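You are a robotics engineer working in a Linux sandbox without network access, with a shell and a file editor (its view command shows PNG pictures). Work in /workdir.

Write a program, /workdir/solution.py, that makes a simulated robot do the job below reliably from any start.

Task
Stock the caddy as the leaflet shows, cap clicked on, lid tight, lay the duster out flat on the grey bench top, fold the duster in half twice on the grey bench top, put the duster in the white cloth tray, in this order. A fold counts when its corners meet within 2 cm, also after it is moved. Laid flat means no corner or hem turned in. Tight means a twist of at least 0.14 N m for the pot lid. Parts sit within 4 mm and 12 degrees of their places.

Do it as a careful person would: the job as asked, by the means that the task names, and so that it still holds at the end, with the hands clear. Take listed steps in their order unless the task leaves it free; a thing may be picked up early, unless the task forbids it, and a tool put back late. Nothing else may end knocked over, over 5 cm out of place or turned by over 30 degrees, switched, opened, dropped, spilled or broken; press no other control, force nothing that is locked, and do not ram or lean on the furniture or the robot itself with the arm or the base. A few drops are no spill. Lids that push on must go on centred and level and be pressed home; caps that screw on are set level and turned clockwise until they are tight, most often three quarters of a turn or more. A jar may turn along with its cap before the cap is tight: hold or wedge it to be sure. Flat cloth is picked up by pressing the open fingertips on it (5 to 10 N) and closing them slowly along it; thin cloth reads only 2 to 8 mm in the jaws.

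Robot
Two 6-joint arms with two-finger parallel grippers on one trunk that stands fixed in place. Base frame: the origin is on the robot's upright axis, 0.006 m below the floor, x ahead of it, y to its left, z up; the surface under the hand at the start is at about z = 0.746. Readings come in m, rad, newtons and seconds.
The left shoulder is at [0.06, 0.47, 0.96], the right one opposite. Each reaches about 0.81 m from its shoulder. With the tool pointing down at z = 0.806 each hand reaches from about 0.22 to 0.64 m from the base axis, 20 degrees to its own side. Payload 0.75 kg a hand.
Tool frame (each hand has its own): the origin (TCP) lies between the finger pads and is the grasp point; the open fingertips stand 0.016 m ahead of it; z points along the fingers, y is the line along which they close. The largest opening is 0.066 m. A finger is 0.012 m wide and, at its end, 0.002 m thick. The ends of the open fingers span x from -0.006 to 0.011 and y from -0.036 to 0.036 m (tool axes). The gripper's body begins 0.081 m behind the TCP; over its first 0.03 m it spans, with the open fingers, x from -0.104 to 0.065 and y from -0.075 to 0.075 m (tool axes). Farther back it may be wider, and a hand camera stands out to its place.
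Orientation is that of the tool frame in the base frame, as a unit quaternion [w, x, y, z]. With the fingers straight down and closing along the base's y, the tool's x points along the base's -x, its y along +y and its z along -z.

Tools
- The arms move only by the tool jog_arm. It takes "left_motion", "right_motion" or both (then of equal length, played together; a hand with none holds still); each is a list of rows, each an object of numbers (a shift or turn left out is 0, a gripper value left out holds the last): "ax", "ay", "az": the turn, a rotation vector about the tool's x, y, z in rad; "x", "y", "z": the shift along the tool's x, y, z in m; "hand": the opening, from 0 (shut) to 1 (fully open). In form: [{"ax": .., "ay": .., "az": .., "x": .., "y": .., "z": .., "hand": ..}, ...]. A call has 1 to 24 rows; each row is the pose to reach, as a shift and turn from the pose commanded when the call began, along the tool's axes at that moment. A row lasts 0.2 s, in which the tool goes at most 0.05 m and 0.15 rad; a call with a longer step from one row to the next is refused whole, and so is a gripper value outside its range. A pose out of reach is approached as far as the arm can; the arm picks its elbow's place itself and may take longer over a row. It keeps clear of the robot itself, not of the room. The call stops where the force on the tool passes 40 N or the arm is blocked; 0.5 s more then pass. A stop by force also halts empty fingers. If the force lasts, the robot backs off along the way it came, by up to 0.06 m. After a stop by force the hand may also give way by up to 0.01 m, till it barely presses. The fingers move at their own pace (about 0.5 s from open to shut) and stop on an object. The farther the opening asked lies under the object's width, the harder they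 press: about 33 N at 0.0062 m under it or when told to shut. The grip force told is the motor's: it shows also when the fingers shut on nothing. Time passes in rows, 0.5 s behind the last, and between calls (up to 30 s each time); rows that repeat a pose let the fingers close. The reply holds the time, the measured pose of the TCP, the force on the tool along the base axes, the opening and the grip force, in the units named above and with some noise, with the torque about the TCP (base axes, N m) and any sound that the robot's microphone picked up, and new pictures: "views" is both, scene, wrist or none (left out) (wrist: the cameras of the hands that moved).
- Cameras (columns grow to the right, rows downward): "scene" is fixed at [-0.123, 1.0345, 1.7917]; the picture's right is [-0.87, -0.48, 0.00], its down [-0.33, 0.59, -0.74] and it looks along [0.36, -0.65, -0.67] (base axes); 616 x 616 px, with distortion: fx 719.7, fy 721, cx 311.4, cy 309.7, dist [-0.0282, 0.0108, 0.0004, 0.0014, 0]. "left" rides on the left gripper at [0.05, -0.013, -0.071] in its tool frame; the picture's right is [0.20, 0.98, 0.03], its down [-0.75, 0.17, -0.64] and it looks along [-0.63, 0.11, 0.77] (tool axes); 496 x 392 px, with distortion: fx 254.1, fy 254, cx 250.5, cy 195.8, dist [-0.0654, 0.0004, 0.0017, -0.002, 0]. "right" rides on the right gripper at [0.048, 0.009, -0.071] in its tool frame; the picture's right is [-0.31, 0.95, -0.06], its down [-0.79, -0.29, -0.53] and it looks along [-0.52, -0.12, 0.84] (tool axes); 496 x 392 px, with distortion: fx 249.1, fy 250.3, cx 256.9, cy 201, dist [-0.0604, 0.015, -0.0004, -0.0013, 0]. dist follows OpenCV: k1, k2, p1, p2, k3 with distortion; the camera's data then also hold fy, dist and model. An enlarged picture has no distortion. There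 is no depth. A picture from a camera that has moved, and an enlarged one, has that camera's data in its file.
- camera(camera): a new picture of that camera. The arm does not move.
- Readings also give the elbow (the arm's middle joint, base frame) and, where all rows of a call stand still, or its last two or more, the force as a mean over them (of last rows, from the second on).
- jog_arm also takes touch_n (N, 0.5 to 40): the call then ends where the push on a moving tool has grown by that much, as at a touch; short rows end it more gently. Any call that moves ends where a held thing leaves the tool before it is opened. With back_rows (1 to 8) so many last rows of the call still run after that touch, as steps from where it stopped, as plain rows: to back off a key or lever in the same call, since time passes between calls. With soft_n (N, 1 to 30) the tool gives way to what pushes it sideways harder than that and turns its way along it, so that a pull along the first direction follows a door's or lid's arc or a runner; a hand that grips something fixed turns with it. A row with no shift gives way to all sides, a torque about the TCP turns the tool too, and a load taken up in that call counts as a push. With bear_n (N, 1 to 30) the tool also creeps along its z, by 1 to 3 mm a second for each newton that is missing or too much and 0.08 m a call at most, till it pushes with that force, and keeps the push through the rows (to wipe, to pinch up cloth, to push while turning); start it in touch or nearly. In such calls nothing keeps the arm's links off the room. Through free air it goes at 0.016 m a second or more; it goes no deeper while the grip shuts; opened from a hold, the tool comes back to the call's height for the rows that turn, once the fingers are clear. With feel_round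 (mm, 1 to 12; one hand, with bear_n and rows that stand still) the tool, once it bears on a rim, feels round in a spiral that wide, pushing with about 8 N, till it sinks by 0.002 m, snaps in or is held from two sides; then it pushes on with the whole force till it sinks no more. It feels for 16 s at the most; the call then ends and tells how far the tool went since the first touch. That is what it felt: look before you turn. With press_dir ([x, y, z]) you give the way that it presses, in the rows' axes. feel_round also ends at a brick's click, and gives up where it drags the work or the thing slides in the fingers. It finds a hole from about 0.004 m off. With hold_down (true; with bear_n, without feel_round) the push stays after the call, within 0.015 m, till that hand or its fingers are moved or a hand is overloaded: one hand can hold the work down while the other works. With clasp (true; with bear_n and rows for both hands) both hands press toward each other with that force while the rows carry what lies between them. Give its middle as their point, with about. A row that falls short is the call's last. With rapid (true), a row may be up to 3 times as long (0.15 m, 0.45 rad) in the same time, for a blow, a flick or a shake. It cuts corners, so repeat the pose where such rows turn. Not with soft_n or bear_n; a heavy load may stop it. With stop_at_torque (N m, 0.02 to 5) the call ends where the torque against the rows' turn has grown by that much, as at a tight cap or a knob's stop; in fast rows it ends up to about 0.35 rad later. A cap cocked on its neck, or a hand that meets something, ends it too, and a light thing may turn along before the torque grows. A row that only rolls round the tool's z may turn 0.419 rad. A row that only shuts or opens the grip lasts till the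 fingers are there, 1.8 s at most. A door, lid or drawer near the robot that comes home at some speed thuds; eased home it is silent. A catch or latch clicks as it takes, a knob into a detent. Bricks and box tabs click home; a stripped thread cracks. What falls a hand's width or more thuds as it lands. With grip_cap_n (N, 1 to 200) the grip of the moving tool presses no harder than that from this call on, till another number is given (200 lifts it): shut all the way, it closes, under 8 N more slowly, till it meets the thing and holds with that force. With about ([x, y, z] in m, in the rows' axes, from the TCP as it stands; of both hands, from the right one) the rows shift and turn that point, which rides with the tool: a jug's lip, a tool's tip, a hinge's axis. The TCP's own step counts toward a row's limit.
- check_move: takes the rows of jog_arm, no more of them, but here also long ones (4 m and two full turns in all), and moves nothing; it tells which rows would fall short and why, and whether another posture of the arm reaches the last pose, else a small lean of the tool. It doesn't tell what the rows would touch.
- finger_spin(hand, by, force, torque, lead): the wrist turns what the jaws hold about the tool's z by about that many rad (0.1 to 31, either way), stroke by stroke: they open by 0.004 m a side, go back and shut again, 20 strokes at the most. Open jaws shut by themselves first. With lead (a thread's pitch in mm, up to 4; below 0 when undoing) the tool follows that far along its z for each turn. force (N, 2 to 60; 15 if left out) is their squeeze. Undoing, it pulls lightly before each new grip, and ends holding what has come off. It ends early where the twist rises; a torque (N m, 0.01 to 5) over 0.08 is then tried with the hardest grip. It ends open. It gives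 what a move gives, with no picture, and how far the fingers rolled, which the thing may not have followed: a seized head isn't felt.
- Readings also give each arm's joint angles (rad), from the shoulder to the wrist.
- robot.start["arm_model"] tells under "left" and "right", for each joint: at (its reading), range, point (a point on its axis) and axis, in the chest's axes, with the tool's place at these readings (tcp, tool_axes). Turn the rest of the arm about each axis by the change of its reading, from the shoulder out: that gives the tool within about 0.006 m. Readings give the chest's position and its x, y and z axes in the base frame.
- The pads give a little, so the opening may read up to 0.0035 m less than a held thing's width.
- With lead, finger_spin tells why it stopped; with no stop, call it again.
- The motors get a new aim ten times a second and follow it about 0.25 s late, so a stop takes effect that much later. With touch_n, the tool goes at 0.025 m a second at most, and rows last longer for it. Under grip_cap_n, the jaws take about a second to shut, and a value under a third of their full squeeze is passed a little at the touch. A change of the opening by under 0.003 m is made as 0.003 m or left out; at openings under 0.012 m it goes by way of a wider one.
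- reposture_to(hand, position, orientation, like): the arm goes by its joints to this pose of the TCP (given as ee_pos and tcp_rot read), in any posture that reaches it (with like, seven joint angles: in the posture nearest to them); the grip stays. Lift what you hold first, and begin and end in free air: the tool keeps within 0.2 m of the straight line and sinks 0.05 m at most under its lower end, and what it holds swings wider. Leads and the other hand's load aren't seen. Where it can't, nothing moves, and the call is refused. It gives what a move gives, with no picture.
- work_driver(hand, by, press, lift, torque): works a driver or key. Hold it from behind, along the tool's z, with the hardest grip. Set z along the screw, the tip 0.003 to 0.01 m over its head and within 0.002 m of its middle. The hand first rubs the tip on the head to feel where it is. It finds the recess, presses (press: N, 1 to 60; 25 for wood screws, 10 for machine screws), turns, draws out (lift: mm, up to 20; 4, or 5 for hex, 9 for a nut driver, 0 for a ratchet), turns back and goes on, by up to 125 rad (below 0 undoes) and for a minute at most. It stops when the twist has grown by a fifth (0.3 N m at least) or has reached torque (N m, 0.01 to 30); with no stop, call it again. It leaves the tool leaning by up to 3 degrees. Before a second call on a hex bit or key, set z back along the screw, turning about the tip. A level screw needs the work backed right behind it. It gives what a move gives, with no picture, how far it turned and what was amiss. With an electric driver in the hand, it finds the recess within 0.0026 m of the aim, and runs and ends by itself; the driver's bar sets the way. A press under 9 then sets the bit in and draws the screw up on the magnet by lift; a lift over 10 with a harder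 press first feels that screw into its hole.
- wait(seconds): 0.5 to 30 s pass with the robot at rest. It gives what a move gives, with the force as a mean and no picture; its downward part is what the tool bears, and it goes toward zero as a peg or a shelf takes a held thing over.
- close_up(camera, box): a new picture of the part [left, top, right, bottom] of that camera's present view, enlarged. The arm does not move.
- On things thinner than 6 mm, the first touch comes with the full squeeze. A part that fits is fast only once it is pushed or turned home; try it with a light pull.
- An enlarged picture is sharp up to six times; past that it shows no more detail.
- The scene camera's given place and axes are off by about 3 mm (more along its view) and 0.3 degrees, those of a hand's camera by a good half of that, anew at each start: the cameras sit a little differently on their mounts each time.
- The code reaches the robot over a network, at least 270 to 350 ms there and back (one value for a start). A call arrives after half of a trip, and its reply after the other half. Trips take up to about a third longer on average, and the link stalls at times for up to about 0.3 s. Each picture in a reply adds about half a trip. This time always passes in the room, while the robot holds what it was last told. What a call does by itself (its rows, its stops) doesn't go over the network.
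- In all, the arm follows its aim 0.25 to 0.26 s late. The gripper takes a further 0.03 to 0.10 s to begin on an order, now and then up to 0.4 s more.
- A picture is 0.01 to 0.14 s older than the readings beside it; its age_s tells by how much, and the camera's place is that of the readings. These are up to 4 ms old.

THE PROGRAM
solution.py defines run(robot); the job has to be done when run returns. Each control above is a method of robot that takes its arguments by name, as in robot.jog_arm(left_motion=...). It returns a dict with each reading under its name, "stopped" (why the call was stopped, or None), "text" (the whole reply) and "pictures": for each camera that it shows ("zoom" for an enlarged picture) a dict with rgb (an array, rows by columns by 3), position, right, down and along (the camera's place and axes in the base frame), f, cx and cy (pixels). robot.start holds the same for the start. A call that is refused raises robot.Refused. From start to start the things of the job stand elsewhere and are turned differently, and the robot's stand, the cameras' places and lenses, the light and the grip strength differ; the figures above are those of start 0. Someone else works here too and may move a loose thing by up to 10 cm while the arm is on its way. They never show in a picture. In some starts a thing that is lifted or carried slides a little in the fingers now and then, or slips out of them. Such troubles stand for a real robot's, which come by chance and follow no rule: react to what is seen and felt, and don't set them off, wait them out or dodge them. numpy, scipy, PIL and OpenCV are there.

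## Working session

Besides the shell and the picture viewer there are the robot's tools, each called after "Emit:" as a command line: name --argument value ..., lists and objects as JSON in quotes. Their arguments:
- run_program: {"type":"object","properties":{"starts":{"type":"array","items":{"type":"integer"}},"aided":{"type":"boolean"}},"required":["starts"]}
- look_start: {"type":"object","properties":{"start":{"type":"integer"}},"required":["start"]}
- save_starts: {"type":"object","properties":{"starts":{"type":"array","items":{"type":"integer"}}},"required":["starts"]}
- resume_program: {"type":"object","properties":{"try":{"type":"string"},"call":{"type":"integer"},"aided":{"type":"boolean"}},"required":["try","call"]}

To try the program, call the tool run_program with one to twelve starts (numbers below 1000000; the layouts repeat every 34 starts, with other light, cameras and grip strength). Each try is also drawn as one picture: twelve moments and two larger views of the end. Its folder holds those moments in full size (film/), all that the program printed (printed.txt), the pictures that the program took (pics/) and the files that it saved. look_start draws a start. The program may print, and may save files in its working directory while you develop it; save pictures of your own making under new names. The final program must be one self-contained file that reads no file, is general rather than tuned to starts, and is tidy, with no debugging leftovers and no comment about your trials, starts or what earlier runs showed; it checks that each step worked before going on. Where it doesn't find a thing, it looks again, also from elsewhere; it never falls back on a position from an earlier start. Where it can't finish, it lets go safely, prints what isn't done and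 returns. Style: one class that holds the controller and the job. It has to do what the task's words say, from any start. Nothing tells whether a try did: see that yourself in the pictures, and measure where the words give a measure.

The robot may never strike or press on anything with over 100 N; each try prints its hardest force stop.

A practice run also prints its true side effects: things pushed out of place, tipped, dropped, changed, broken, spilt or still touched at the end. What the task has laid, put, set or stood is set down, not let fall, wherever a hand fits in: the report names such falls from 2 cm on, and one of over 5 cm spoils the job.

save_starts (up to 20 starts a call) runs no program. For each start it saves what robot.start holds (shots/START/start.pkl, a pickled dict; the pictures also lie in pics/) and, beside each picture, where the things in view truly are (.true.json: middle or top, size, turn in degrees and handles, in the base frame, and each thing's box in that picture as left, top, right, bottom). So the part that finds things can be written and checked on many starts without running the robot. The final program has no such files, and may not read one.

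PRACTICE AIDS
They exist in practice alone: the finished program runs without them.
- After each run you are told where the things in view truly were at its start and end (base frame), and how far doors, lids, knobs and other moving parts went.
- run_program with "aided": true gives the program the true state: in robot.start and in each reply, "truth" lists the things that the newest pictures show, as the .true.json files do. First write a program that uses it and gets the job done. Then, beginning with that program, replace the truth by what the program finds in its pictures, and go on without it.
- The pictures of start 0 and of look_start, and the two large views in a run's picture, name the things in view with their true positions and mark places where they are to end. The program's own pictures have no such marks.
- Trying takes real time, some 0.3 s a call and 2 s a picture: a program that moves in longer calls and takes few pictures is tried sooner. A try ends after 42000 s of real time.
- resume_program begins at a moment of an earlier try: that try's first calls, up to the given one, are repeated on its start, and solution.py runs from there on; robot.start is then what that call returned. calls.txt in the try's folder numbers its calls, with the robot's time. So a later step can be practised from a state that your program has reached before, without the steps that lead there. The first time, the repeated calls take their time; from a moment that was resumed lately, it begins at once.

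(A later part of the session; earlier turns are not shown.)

```bash
cd /workdir && wc -l src/*.py && cat src/70_cloth.py
```

```text
   281 src/10_head.py
   433 src/20_vision.py
   185 src/30_control.py
    86 src/35_plan.py
   234 src/40_look.py
   187 src/50_find.py
   488 src/60_stock.py
   430 src/70_cloth.py
    78 src/90_job.py
  2402 total

    # ------------------------------------------------------------ room for the duster

    def towing(self, shift):
        """How to tow the caddy by the can that stands in it: (tool pose, opening) or None."""
        hand, here = self.stocker, self.place["caddy"]
        holds = [self.best_hold(hand, ("can", grip_of(GRIP_AT["can"] - 0.01, lean))) for lean in LEANS]
        self.move_caddy(shifted(here, shift))
        options = [(ease + later - 0.5 * np.arccos(-tool[2, 2]), tool, width) for ease, tool, width in filter(None, holds)
                   for later in [self.ease(hand, shifted(tool, shift), width, ("can",))] if later is not None
                   and np.abs(self.posture(hand, tool) - self.posture(hand, shifted(tool, shift))).max() < 1.3]
        self.move_caddy(here)
        return max(options, key=lambda option: option[0])[1:] if options else None

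    def tow_caddy(self, shift, tool, width):
        hand, before = self.stocker, self.seat("can")[:3, 3]
        self.travel(hand, self.posture(hand, shifted(tool, 0.085 * UP)), width)
        self.track_caddy(self.look(hand, self.caddy_corners()))
        tool = shifted(tool, self.seat("can")[:3, 3] - before)
        self.approach(hand, tool, (0.01, 0.0))
        self.close_on(hand, "can", self.seat("can"))
        self.held[hand] = None
        self.lost["caddy"] = self.place["caddy"][:3, 3]
        self.slide(hand, shifted(tool, shift), 0.01, touching=True)
        self.note('towed', shift, (self.tool(hand) - shifted(tool, shift))[:3, 3] * 1000, self.force(hand))  #D
        self.move_caddy(shifted(self.place["caddy"], shift))
        self.slide(hand, self.tool(hand), touching=True)
        self.set_jaws(hand, width)
        self.slide(hand, shifted(self.tool(hand), 0.09 * UP))
        self.refind_caddy()
        del self.lost["caddy"]
        self.note('   now', self.place["caddy"][:3, 3], [(n, self.true(n)['centre'][2], self.true(n)['tilt']) for n in ('can', 'oil', 'cap') if self.true(n)])  #D

    def clear_site(self):
        """Choose where the duster is to lie flat, and draw the caddy aside if it is in the way."""
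        ring = np.vstack([even_ring(box_corners(part * DUSTER_SIZE)[:4], 0.0447) for part in (1.0, 0.4)])
        sites = np.array([pose(about_z(yaw), spot) for yaw in np.arange(-3, 4) * 0.1
                          for spot in level_grid(np.array([0.44, -0.02, self.level]), 0.15, 0.015).reshape(-1, 3)])
        rims = ring @ sites[:, :3, :3].transpose(0, 2, 1) + sites[:, None, :3, 3]

        def room(name, frame, enough):
            gaps = distance_to(name, frame, rims.reshape(-1, 3) + 0.003 * UP).reshape(len(sites), -1)
            return -np.maximum(enough - gaps.min(1), 0) ** 2

        reach = np.max([length(flat(sites[:, :3, 3] + sites[:, :3, :3] @ [0.11, -0.145 * SENSE[hand], 0] - SHOULDER[hand]))
                        for hand in HANDS], 0)
        merit = (sum(room(name, self.place[name], 0.07) for name in ("tray", "rest", "leaflet") if name in self.place)
                 - np.maximum(0.06 - self.bench_margin(rims).min(1), 0) ** 2 - 0.5 * np.maximum(reach - 0.58, 0) ** 2)
        caddy, options = self.place["caddy"], []
        for far, way in [(0.0, 0.0), *itertools.product(np.arange(0.04, 0.33, 0.04), np.arange(-3, 4) * 0.15)]:
            shift = -far * heading(bearing(caddy[:, 0]) + way)
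            ends = [shifted(caddy, shift) @ hinge(about_z(swerve), np.r_[HOLES["can"][:2], 0]) for swerve in (0.0, way + 0.25)]
            edge = np.vstack([even_ring(self.caddy_corners(end)[:4], 0.02) for end in ends])
            if not far or (self.bench_margin(edge).min() > 0.02 and all(
                    distance_to(name, self.place[name], edge).min() > 0.025 for name in ("leaflet", "tray", "rest") if name in self.place)):
                total = merit + 0.6 * room("caddy", shifted(caddy, shift), 0.12)
                options.append((total.max() - 0.0006 * (far > 0) - 0.003 * far - 0.0008 * abs(way), shift, sites[total.argmax()]))
        for score, shift, self.site in sorted(options, key=lambda option: -option[0]):
            self.note('site', score * 1e3, shift, self.site[:3, 3], bearing(self.site[:, 0]))  #D
            if not shift.any():
                break
            towing = self.towing(shift)
            if towing:
                return self.tow_caddy(shift, *towing)

    # ------------------------------------------------------------ handling cloth

    def cloth_share(self, view, spots):
        """How much like the duster some places on the bench look."""
        pixels = project(view, spots)
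        share = sample(tint(view, "cloth"), pixels)
        for name in ("rest", "oil", "rod", "brush"):
            if name in self.place:
                hull = cv2.convexHull(project(view, self.extent(name, margin=0.004)).clip(-9999, 9999).astype(np.int32))
                share *= sample(cv2.fillConvexPoly(np.ones(view["size"][::-1], np.float32), hull, 0), pixels)
        return share * ~self.on_leaflet(view, spots.reshape(-1, 3)).reshape(share.shape)

    def see_duster(self):
        """The duster's rim on the bench: what both the scene camera and the right hand's camera see covered."""
        for half in (0.27, 0.27, 0.45, 0.3):
            centre = self.place["duster"][:3, 3]
            grid, aside = level_grid(centre + 0.002 * UP, half, 0.0015), centre - 0.09 * EY
            self.park(level_grid(centre, 0.22, 0.04).reshape(-1, 3),
                      self.outlook("right", aside, 0.4, np.pi / 2 - bearing(aside - SHOULDER["right"])))
            view, second = self.look("scene", centre + half * heading(np.arange(12) * np.pi / 6)), self.look("right")
            bare = cv2.erode(1 - tint(second, "black"), np.ones((5, 5))) * (1 - tint(second, "cloth"))
            share = np.minimum(self.cloth_share(view, grid), 1 - sample(bare, project(second, grid)))
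            mask = (cv2.GaussianBlur(share, (0, 0), 1) > 0.5).astype(np.uint8)
            for step in (cv2.MORPH_CLOSE, cv2.MORPH_OPEN):
                mask = cv2.morphologyEx(mask, step, np.ones((5, 5) if step == cv2.MORPH_CLOSE else (3, 3)))
            contour = max(cv2.findContours(mask, cv2.RETR_EXTERNAL, cv2.CHAIN_APPROX_NONE)[0], key=cv2.contourArea, default=None)
            if contour is None or cv2.contourArea(contour) < 3000:
                continue
            rim = even_ring(ndimage.gaussian_filter1d(grid[contour[:, 0, 1], contour[:, 0, 0]], 1, axis=0, mode="wrap"))
            rim = rim - 0.002 * UP
            self.place["duster"] = pose(np.eye(3), (rim.min(0) + rim.max(0)) / 2)
            if in_picture(view, project(view, rim), 5).all() and np.abs(rim - centre).max() < half - 0.005:
                self.cloth_note(view, rim)  #D
                return rim
        raise RuntimeError("the duster was not found")

    def tips(self, hand):
        """The pose of the fingertips."""
        return self.tool(hand) @ pose(np.eye(3), TIPS)

    def sweep(self, stops, step=0.02, widths=None, touching=True):
        """Move the fingertips of one or both hands, in step, through some poses."""
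        stops = [{hand: self.tips(hand) for hand in stops[0]}, *stops]
        moves = np.array([[six_of(inverse(a[hand]) @ b[hand]) for hand in a] for a, b in zip(stops, stops[1:])])
        rows = np.r_[0, np.cumsum(np.maximum(length(moves[..., :3]) / 0.12, length(moves[..., 3:]) / step).max(1) + 1e-6)]
        paths = {hand: [] for hand in stops[0]}
        for part, hand in itertools.product(np.interp(self.eased(rows[-1]) * rows[-1], rows, range(len(rows))), paths):
            index = min(int(part), len(moves) - 1)
            frame = between(stops[index][hand], stops[index + 1][hand], part - index)
            paths[hand].append(self.posture(hand, self.within_reach(hand, frame[:3, :3], frame[:3, 3])))
        self.follow(paths, widths, touching)

    def stance(self, hand, spot, across, moves=()):
        """The best pose of fingertips that stand level round a spot, close along a way and can make some moves."""
        options = []
        for flip, lean in itertools.product((-1, 1), np.arange(-5, 6) * 0.17):
            tips = pose(pointing_down(bearing(across) + flip * np.pi / 2, lean), spot)
            tools = [move @ tips @ pose(np.eye(3), -TIPS) for move in (np.eye(4), *moves)]
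            eases = [self.ease(hand, tool, 0.05, ()) for tool in tools]
            if None not in eases and np.ptp([self.posture(hand, tool) for tool in tools], axis=0).max() < 2.6:
                options.append((np.mean(eases) - 0.6 * abs(lean), tips))
        return max(options, key=lambda option: option[0], default=None)

    def press(self, stances, widths, force, moves=None, parts=0.0):
        """Work the jaws through some openings, and go parts of a way, while the fingertips bear on the bench."""
        widths, parts = np.broadcast_arrays(widths, parts)
        aims = {}
        for hand, tips in stances.items():
            tool, move = tips @ pose(np.eye(3), -TIPS), (moves or {}).get(hand, 0 * UP)
            path = [self.posture(hand, shifted(tool, part * move)) for part in parts]
            aims[hand] = self.lead(hand, path) + [self.strain(hand, q, force * ramp(i, -1, 1)) for i, q in enumerate(path)]
        self.play(aims, dict.fromkeys(stances, widths))

    def holds_cloth(self, hand):
        return 0.0008 < self.width(hand) < 0.02

    def check_hold(self, hands):
        if not all(map(self.holds_cloth, hands)):
            raise RuntimeError("the duster slipped out of the fingers")

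    @staticmethod
    def raised(stances, height, moves=None, part=1.0):
        return {hand: shifted(tips, height * UP + part * (moves or {}).get(hand, 0.0)) for hand, tips in stances.items()}

    def hover_over(self, stances, height, width):
        goals = {hand: self.posture(hand, self.within_reach(hand, tips[:3, :3], tips[:3, 3]))
                 for hand, tips in self.raised(stances, height).items()}
        if len(goals) == 1:
            return self.travel(*goals.popitem(), width)
        self.follow({hand: self.route(hand, q) for hand, q in goals.items()}, dict.fromkeys(goals, width))

    def take_aim(self, stances, rim):
        """Come over some stances and correct them by how each hand's own camera sees the duster's rim."""
        self.hover_over(stances, 0.13, OPENING)
        edges, aimed = [(rim[::2] + 0.002 * UP, unit(np.roll(rim, -3, 0) - np.roll(rim, 3, 0))[::2], "cloth")], {}
        for hand, tips in stances.items():
            view = self.look(hand)
            frame = fit_pose([view], lambda eye: edges, np.eye(4), [0, 0, 0, 0.004, 0.004, 0], (0.016, 0.012, 0.008))[0]
            grid = level_grid(tips[:3, 3], 0.012, 0.003)
            self.note('aim', hand, frame[:2, 3] * 1000, sample(tint(view, "cloth"), project(view, grid)).mean()); self.draw(view, lambda eye: edges, frame, 'aim')  #D
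            if sample(tint(view, "cloth"), project(view, grid)).mean() < 0.3:
                raise RuntimeError("the duster is not where it was")
            aimed[hand] = frame @ tips
        return aimed

    def touch_down(self, stances, width, height=0.016):
        self.sweep([self.raised(stances, height)], 0.025, dict.fromkeys(stances, width), False)
        self.sweep([self.raised(stances, 0.002)], 0.008)

    def pinch(self, stances, width, outward=None):
        """Gather up the cloth between the fingertips: from both sides, or from outward to a finger that stays."""
        for force in (4.5, 6.5, 8.5):
            self.touch_down(self.raised(stances, 0.0, outward, width / 2), width)
            widths = np.r_[width, np.linspace(width, 0, 8)]
            self.press(stances, widths, force, outward, widths / 2)
            self.play({hand: [self.aim[hand]] for hand in stances}, dict.fromkeys(stances, 0.0))
            for hand in stances: self.note('pinch', hand, force, self.width(hand), self.force(hand), (self.tips(hand) - stances[hand])[:3, 3] * 1000, stances[hand][:2, 3], 'lean', np.arccos(-stances[hand][2, 2]))  #D
            stances = {hand: tips for hand, tips in stances.items() if not self.holds_cloth(hand)}
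            if not stances:
                return
            self.press(stances, widths[::-2], 2.0, outward, widths[::-2] / 2)
            width += 0.006
        raise RuntimeError("the fingers don't catch the duster")

    def rub(self, stances, moves, width, force):
        """Draw the fingertips, and the cloth under them, along the bench."""
        self.touch_down(stances, width)
        self.press(stances, width, force, moves, np.r_[0, 0, self.eased(max(map(length, moves.values())) / 0.014)])
        for hand in stances: self.note('rub', hand, self.force(hand), (self.tips(hand) - self.raised(stances, 0, moves)[hand])[:3, 3] * 1000)  #D
        self.sweep([self.raised({hand: self.tips(hand) for hand in stances}, 0.07)], touching=False)

    # ------------------------------------------------------------ spreading

    def site_corner(self, hand, side, inset=0.0):
        """A corner of the site: side is -1 for the near edge and 1 for the far one."""
        return carry(self.site, (DUSTER_SIZE / 2 - inset) * [side, -SENSE[hand], 0])

    def pull_out(self, rim):
        """Draw that end of a heap's near hem which is farther from its place toward it."""
        options = []
        for owner, hand, way in itertools.product(HANDS, HANDS, np.arange(6) * np.pi / 6):
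            goal = self.site_corner(owner, -1, 0.035)
            index = (rim @ self.site[:3, :3] @ [-1.0, -0.6 * SENSE[owner], 0]).argmax()
            spot = rim[index] + 0.014 * unit(rim[index - 15] + rim[(index + 15) % len(rim)] - 2 * rim[index])
            stance = self.stance(hand, spot, heading(way), [pose(np.eye(3), part * (goal - spot)) for part in (0.5, 1.0)])
            if stance:
                options.append((stance[0] + 10 * length(goal - spot) - 0.5 * abs(heading(way) @ unit(spot - rim[index])),
                                hand, stance[1], goal - spot))
        if not options:
            raise RuntimeError("the duster is out of reach")
        _, hand, tips, move = max(options, key=lambda option: option[0])
        self.note('PULL', hand, tips[:2, 3], move[:2])  #D
        self.take_aim({hand: tips}, rim)
        self.place["duster"] = shifted(self.place["duster"], move / 2)
        self.rub({hand: tips}, {hand: move}, 0.012, 3.0)

    def corner_hold(self, hand, tips, outward, side, hanging, twist=0.0):
        """The orientation of a hand that has pinched a corner along its diagonal, as the duster lies (0) or hangs (1).

        A twist above zero tightens the hem between the hands, one below zero the duster's side.
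        """
        way = side * self.site[:3, 0]
        diagonal = unit((1 - twist) * way - (1 + twist) * SENSE[hand] * self.site[:3, 1])
        return (turn((hanging * np.pi / 2 + max(twist, 0.0)) * np.cross(way, UP))
                @ turn(hanging * np.pi / 2 * np.cross(UP, diagonal)) @ swing(outward, diagonal) @ tips[:3, :3])

    def hem_grips(self, rim):
        """The best two corners to hang the duster by: stances, the ways to the tips and the site's side; or None."""
        corners, options = rim_corners(rim), []
        for first, second in itertools.permutations(corners, 2):
            along = second[0] - first[0]
            inward = unit(np.cross(UP, along))
            beyond = -((rim - first[0]) @ inward).min()
            askew = abs(unit(along) @ self.site[:3, 0])
            if length(along) > 0.24 + 0.07 * askew ** 2 and beyond < 0.06:
                options.append((first[3] + second[3] + 2 * np.exp(-((length(along) - 0.35) / 0.06) ** 2)
                                - 25 * beyond - 1.5 * askew ** 2 + inward @ self.site[:3, 0], first, second, inward))
        for score, first, second, inward in sorted(options, key=lambda option: -option[0])[:3]:
            side, stances, outward = -np.sign(inward @ self.site[:3, 0]), {}, {}
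            ends = [(first[0], first[2], first[1], first[3]), second]
            for hand, (tip, hem, flank, square) in zip(HANDS[::-int(side)], ends):
                if square < 0.4:
                    hem, flank = unit(first[0] + second[0] - 2 * tip), inward
                spots = tip + 0.02 * hem + 0.016 * flank + np.outer(np.arange(0, 0.02, 0.002), hem + flank)
                spot, outward[hand] = spots[np.minimum(ring_depth(rim, spots), 0.012).argmax()], -unit(hem + flank)
                goal = self.site_corner(hand, side, 0.03)
                stances[hand] = self.stance(hand, spot, outward[hand], [
                    shifted(hinge(self.corner_hold(hand, np.eye(4), outward[hand], side, hanging), spot),
                            goal - spot + hanging * (0.1 * UP - 0.1 * side * self.site[:3, 0])) for hanging in (0, 1)])
            self.note('hem', score, side, first[0][:2], first[3], second[0][:2], second[3], [bool(s) for s in stances.values()])  #D
            if all(stances.values()):
                return {hand: stance[1] for hand, stance in stances.items()}, outward, side
        return None

    def span(self):
        return length(self.tips("left")[:3, 3] - self.tips("right")[:3, 3])

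    def hang_and_lay(self, rim, stances, outward, side):
        """Lift the duster by two corners, stretch the hem between them and draw it down on to the site."""
        def held(back, height, hanging, twist=0.0):
            return {hand: pose(self.corner_hold(hand, stances[hand], outward[hand], side, hanging, twist), carry(
                self.site, [side * (DUSTER_SIZE[0] / 2 - 0.03 - back), -SENSE[hand] * span / 2, height])) for hand in HANDS}

        self.take_aim(stances, rim)
        self.pinch(stances, 0.036)
        span, reached = max(self.span() - 0.04, 0.2), 0.0
        self.place["duster"] = self.site
        self.sweep([self.raised(stances, 0.08, outward, -0.03), held(0.16, 0.3, 1, -0.15)], 0.025)
        while span < 0.4 and self.span() > reached + 0.009:
            self.check_hold(HANDS)
            span, reached = span + 0.018, self.span()
            self.sweep([held(0.16, 0.3, 1, -0.15)])
        span = self.span()
        self.note('   span', span, self.force('left'), self.force('right'))  #D
        self.look('scene', carry(self.site, box_corners((0.2, 0.4, 0.32))))  #D
        self.sweep([held(0.31, 0.28, 1, -0.15), held(0.25, 0.225, 1, -0.15), held(0.17, 0.16, 1, 0.0), held(0.09, 0.08, 0.85, 0.18),
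                    held(0.025, 0.055, 0.6, 0.18), held(0.004, 0.025, 0.35, 0.15), held(0.0, 0.004, 0)], 0.016)
        self.check_hold(HANDS)
        widths = np.r_[0, np.linspace(0, 0.042, 7), 0.042]
        ways = {hand: unit(side * self.site[:3, 0] - SENSE[hand] * self.site[:3, 1]) for hand in HANDS}
        self.press(held(0.0, 0.0, 0), widths, 3.0, ways, widths / 2)
        self.sweep([self.raised(held(0.0, 0.0, 0), 0.07, ways, 0.021)], touching=False)



    @staticmethod
    def lies_square(rim, size, slack, dent):
        """Whether a rim is that of a rectangle of this size, with no corner or side dented."""
        box = rim_box(rim)
        misfit = length(np.roll(box, -1, 0) - box) - np.tile(size, 2)
        return (slack[0] < misfit.min() and misfit.max() < slack[1]
                and length(even_ring(box)[:, None] - rim).min(1).max() < dent)

    def spread_duster(self):
        hangs = 0
        for _ in range(8):
            rim = self.see_duster()
            self.mark('seen')  #D
            if self.lies_square(rim, DUSTER_SIZE[1::-1], (-0.011, 0.02), 0.013) or hangs == 4:
                return rim
            grips = self.hem_grips(rim)
            if grips:
                self.hang_and_lay(rim, *grips)
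                hangs += 1
            else:
                self.pull_out(rim)
        raise RuntimeError("the duster doesn't lie flat")

    # ------------------------------------------------------------ folding

    def let_go(self, ends, way):
        """Open the fingers that hold a crease and take them away from the duster."""
        ways, widths = dict.fromkeys(ends, way), np.linspace(0.008, 0.024, 3)
        self.press(ends, widths, 0.0, ways, widths / 2)
        self.sweep([self.raised(ends, 0.075, ways, 0.028)], 0.015, touching=False)

    def lay_down(self, ends, way, drop):
        """Lower cloth that hangs from the fingers while they go along a way, so that it lies out behind them; let go."""
        self.sweep([self.raised(ends, height, dict.fromkeys(ends, way), -back) for height, back in (
            (drop + 0.025, drop + 0.09), (drop - 0.01, drop + 0.05), (drop - 0.035, drop), (0.018, 0.025), (0.006, 0))], 0.014)
        self.check_hold(ends)
        self.let_go(self.raised(ends, 0.006), way)

    def fold(self, rim, spots, across, drop, crease):
        """Lift the duster at some spots of its middle line, so that it hangs double, and lay it down so.

        The new crease comes to lie at the given pose, whose x axis points away from the loose edges.
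        """
        middle = np.mean(list(spots.values()), 0)
        move = shifted(hinge(swing(across * np.sign(across @ crease[:3, 0]), crease[:3, 0]), middle), crease[:3, 3] - middle)
        stances = {hand: self.stance(hand, spot, across, [move]) for hand, spot in spots.items()}
        if not all(stances.values()):
            raise RuntimeError("the duster is out of reach")
        stances = self.take_aim({hand: stance[1] for hand, stance in stances.items()}, rim)
        self.pinch(stances, 0.045)
        self.look('scene', self.place["duster"][:3, 3] + box_corners((0.3, 0.4, 0.02))); self.note('   pinched', self.own())  #D
        stances = {hand: shifted(tips, 0.012 * flat(middle - tips[:3, 3])) for hand, tips in stances.items()}
        self.sweep([self.raised(stances, drop + 0.045)])
        self.check_hold(stances)
        self.look('scene', self.place["duster"][:3, 3] + box_corners((0.2, 0.3, 0.2))); self.note('   hanging', self.own())  #D
        self.crease, self.place["duster"] = crease, shifted(crease, -drop / 2 * crease[:3, 0])
        self.lay_down({hand: move @ tips for hand, tips in stances.items()}, crease[:3, 0], drop)

    def fold_lengthwise(self):
        rim = self.see_duster()
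        box = rim_box(rim)
        left, right = sorted([(box[1] + box[2]) / 2, (box[3] + box[0]) / 2], key=lambda spot: -spot[1])
        along = unit(left - right)
        self.fold(rim, {"left": left - 0.03 * along, "right": right + 0.03 * along}, np.cross(UP, along),
                  DUSTER_SIZE[0] / 2 - 0.02, self.site @ pose(about_z(np.pi), -0.08 * EX))

    def towpath(self, crease):
        """The least winding way by which a crease, with the duster trailing it, gets into the tray: (cost, poses)."""
        tray, options = self.place["tray"], []
        part = np.linspace(0, 1, 16)[:, None]
        for way in (tray[:3, 0], -tray[:3, 0]):
            start, end = carry(crease, -TRAIL * EX), tray[:3, 3] + (0.095 - TRAIL) * way
            run = length(end - start) / 3
            knots = [start, start + run * crease[:3, 0], end - run * way, end]
            for _ in range(2):
                knots = [a + part * (b - a) for a, b in zip(knots, knots[1:])]
            ways = unit(knots[1] - knots[0])
            spots = knots[0] + part * (knots[1] - knots[0]) + TRAIL * ways
            bends = length(np.diff(ways, axis=0))
            reach = length(flat(spots - SHOULDER[self.nearer_hand(tray[:3, 3])])).max()
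            options.append((bends.sum() + 5 * bends.max() + run + 20 * max(reach - 0.68, 0.0), spots, ways))
        return min(options, key=lambda option: option[0])

    def run_up(self, hand):
        """Where to lay the second crease, so that the duster can be drawn from there into the tray."""
        strip, options = even_ring(box_corners((0.27, 0.15, 0))[:4] - 0.135 * EX, 0.03), []
        for spot, yaw in itertools.product(level_grid(self.site[:3, 3], 0.28, 0.035).reshape(-1, 3), np.arange(-6, 7) * 0.15):
            crease = pose(about_z(yaw + bearing(self.place["tray"][:3, 3] - self.site[:3, 3])), spot)
            edge = carry(crease, strip)
            room = min(distance_to(name, self.place[name], edge).min() for name in self.place if name != "duster")
            reach = length(flat(carry(crease, [0 * EX, -0.25 * EX]) - SHOULDER[hand]))
            options.append((self.towpath(crease)[0] + 60 * max(0.035 - min(room, self.bench_margin(edge).min()), 0.0)
                            + 30 * np.maximum(reach - [0.6, 0.7], 0).sum(), crease))
        self.note('run_up', min(o[0] for o in options))  #D
        return min(options, key=lambda option: option[0])[1]

    def fold_across(self):
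        rim = self.see_duster()
        box, hand = rim_box(rim), self.nearer_hand(self.place["tray"][:3, 3])
        self.fold(rim, {hand: box.mean(0)}, unit(box[1] - box[0] + box[2] - box[3]), DUSTER_SIZE[1] / 2 - 0.02, self.run_up(hand))

    def find_tray(self):
        """Take the tray's place and turn from above."""
        if "tray" not in self.place:
            self.locate("tray")
        guess = self.place["tray"]
        hand, outline = self.nearer_hand(guess[:3, 3]), outline_of("tray")
        views = [self.look("scene", self.extent("tray", margin=0.1))]
        if self.hover(hand, guess[:3, 3], 0.42):
            views.append(self.look(hand))
        centres = level_grid(guess[:3, 3], 0.11, 0.008).reshape(-1, 3)
        guesses = [frame @ pose(about_z(yaw), 0) for view in views for yaw in (0, np.pi / 2)
                   for _, frame in likely_poses(view, outline, centres, np.arange(0, np.pi, 0.08), 0.006)[:1]]
        score, frame = max((polish(views, outline, guess, [0, 0, 0.05, 0.008, 0.008, 0], 0 * UP) for guess in guesses),
                           key=lambda entry: entry[0])
        self.note('tray', score, self.miss('tray', frame), np.degrees(bearing(frame[:, 0])))  #D
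        for view in views: self.draw(view, outline, frame, 'tray')  #D
        self.place["tray"] = frame

    def put_away(self):
        """Take the folded duster by its last crease and draw it over the rim into the tray."""
        rim = self.see_duster()
        box, hand = rim_box(rim), self.nearer_hand(self.place["tray"][:3, 3])
        loose, _, _, middle = sorted((box + np.roll(box, 1, 0)) / 2, key=lambda spot: spot @ self.crease[:3, 0])
        crease = pose(about_z(bearing(middle - loose)), middle)
        _, spots, ways = self.towpath(crease)
        heights = 0.012 + 0.048 * ramp(length(spots - spots[-1]), 0.0, 0.12) * ramp(length(spots - spots[0]), -0.03, 0.03)
        moves = [pose(about_z(bearing(way)), spot + height * UP) @ inverse(crease) for spot, way, height in zip(spots, ways, heights)]
        stance = self.stance(hand, carry(crease, -0.02 * EX), crease[:3, 0], [shifted(moves[-1], 0.03 * UP)])
        if not stance:
            raise RuntimeError("the tray is out of reach")
        tips = self.take_aim({hand: stance[1]}, rim)[hand]
        self.pinch({hand: tips}, 0.05)
        self.place["duster"] = self.place["tray"]
        self.sweep([{hand: move @ tips} for move in moves[:10]], 0.02)
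        self.look('scene', self.tips(hand)[:3, 3] - 0.06 * UP + box_corners((0.3, 0.3, 0.06))); self.note('   towing', self.own())  #D
        self.sweep([{hand: move @ tips} for move in moves[10:]], 0.02)
        self.check_hold([hand])
        self.let_go({hand: moves[-1] @ tips}, ways[-1])
        self.see_duster()
```

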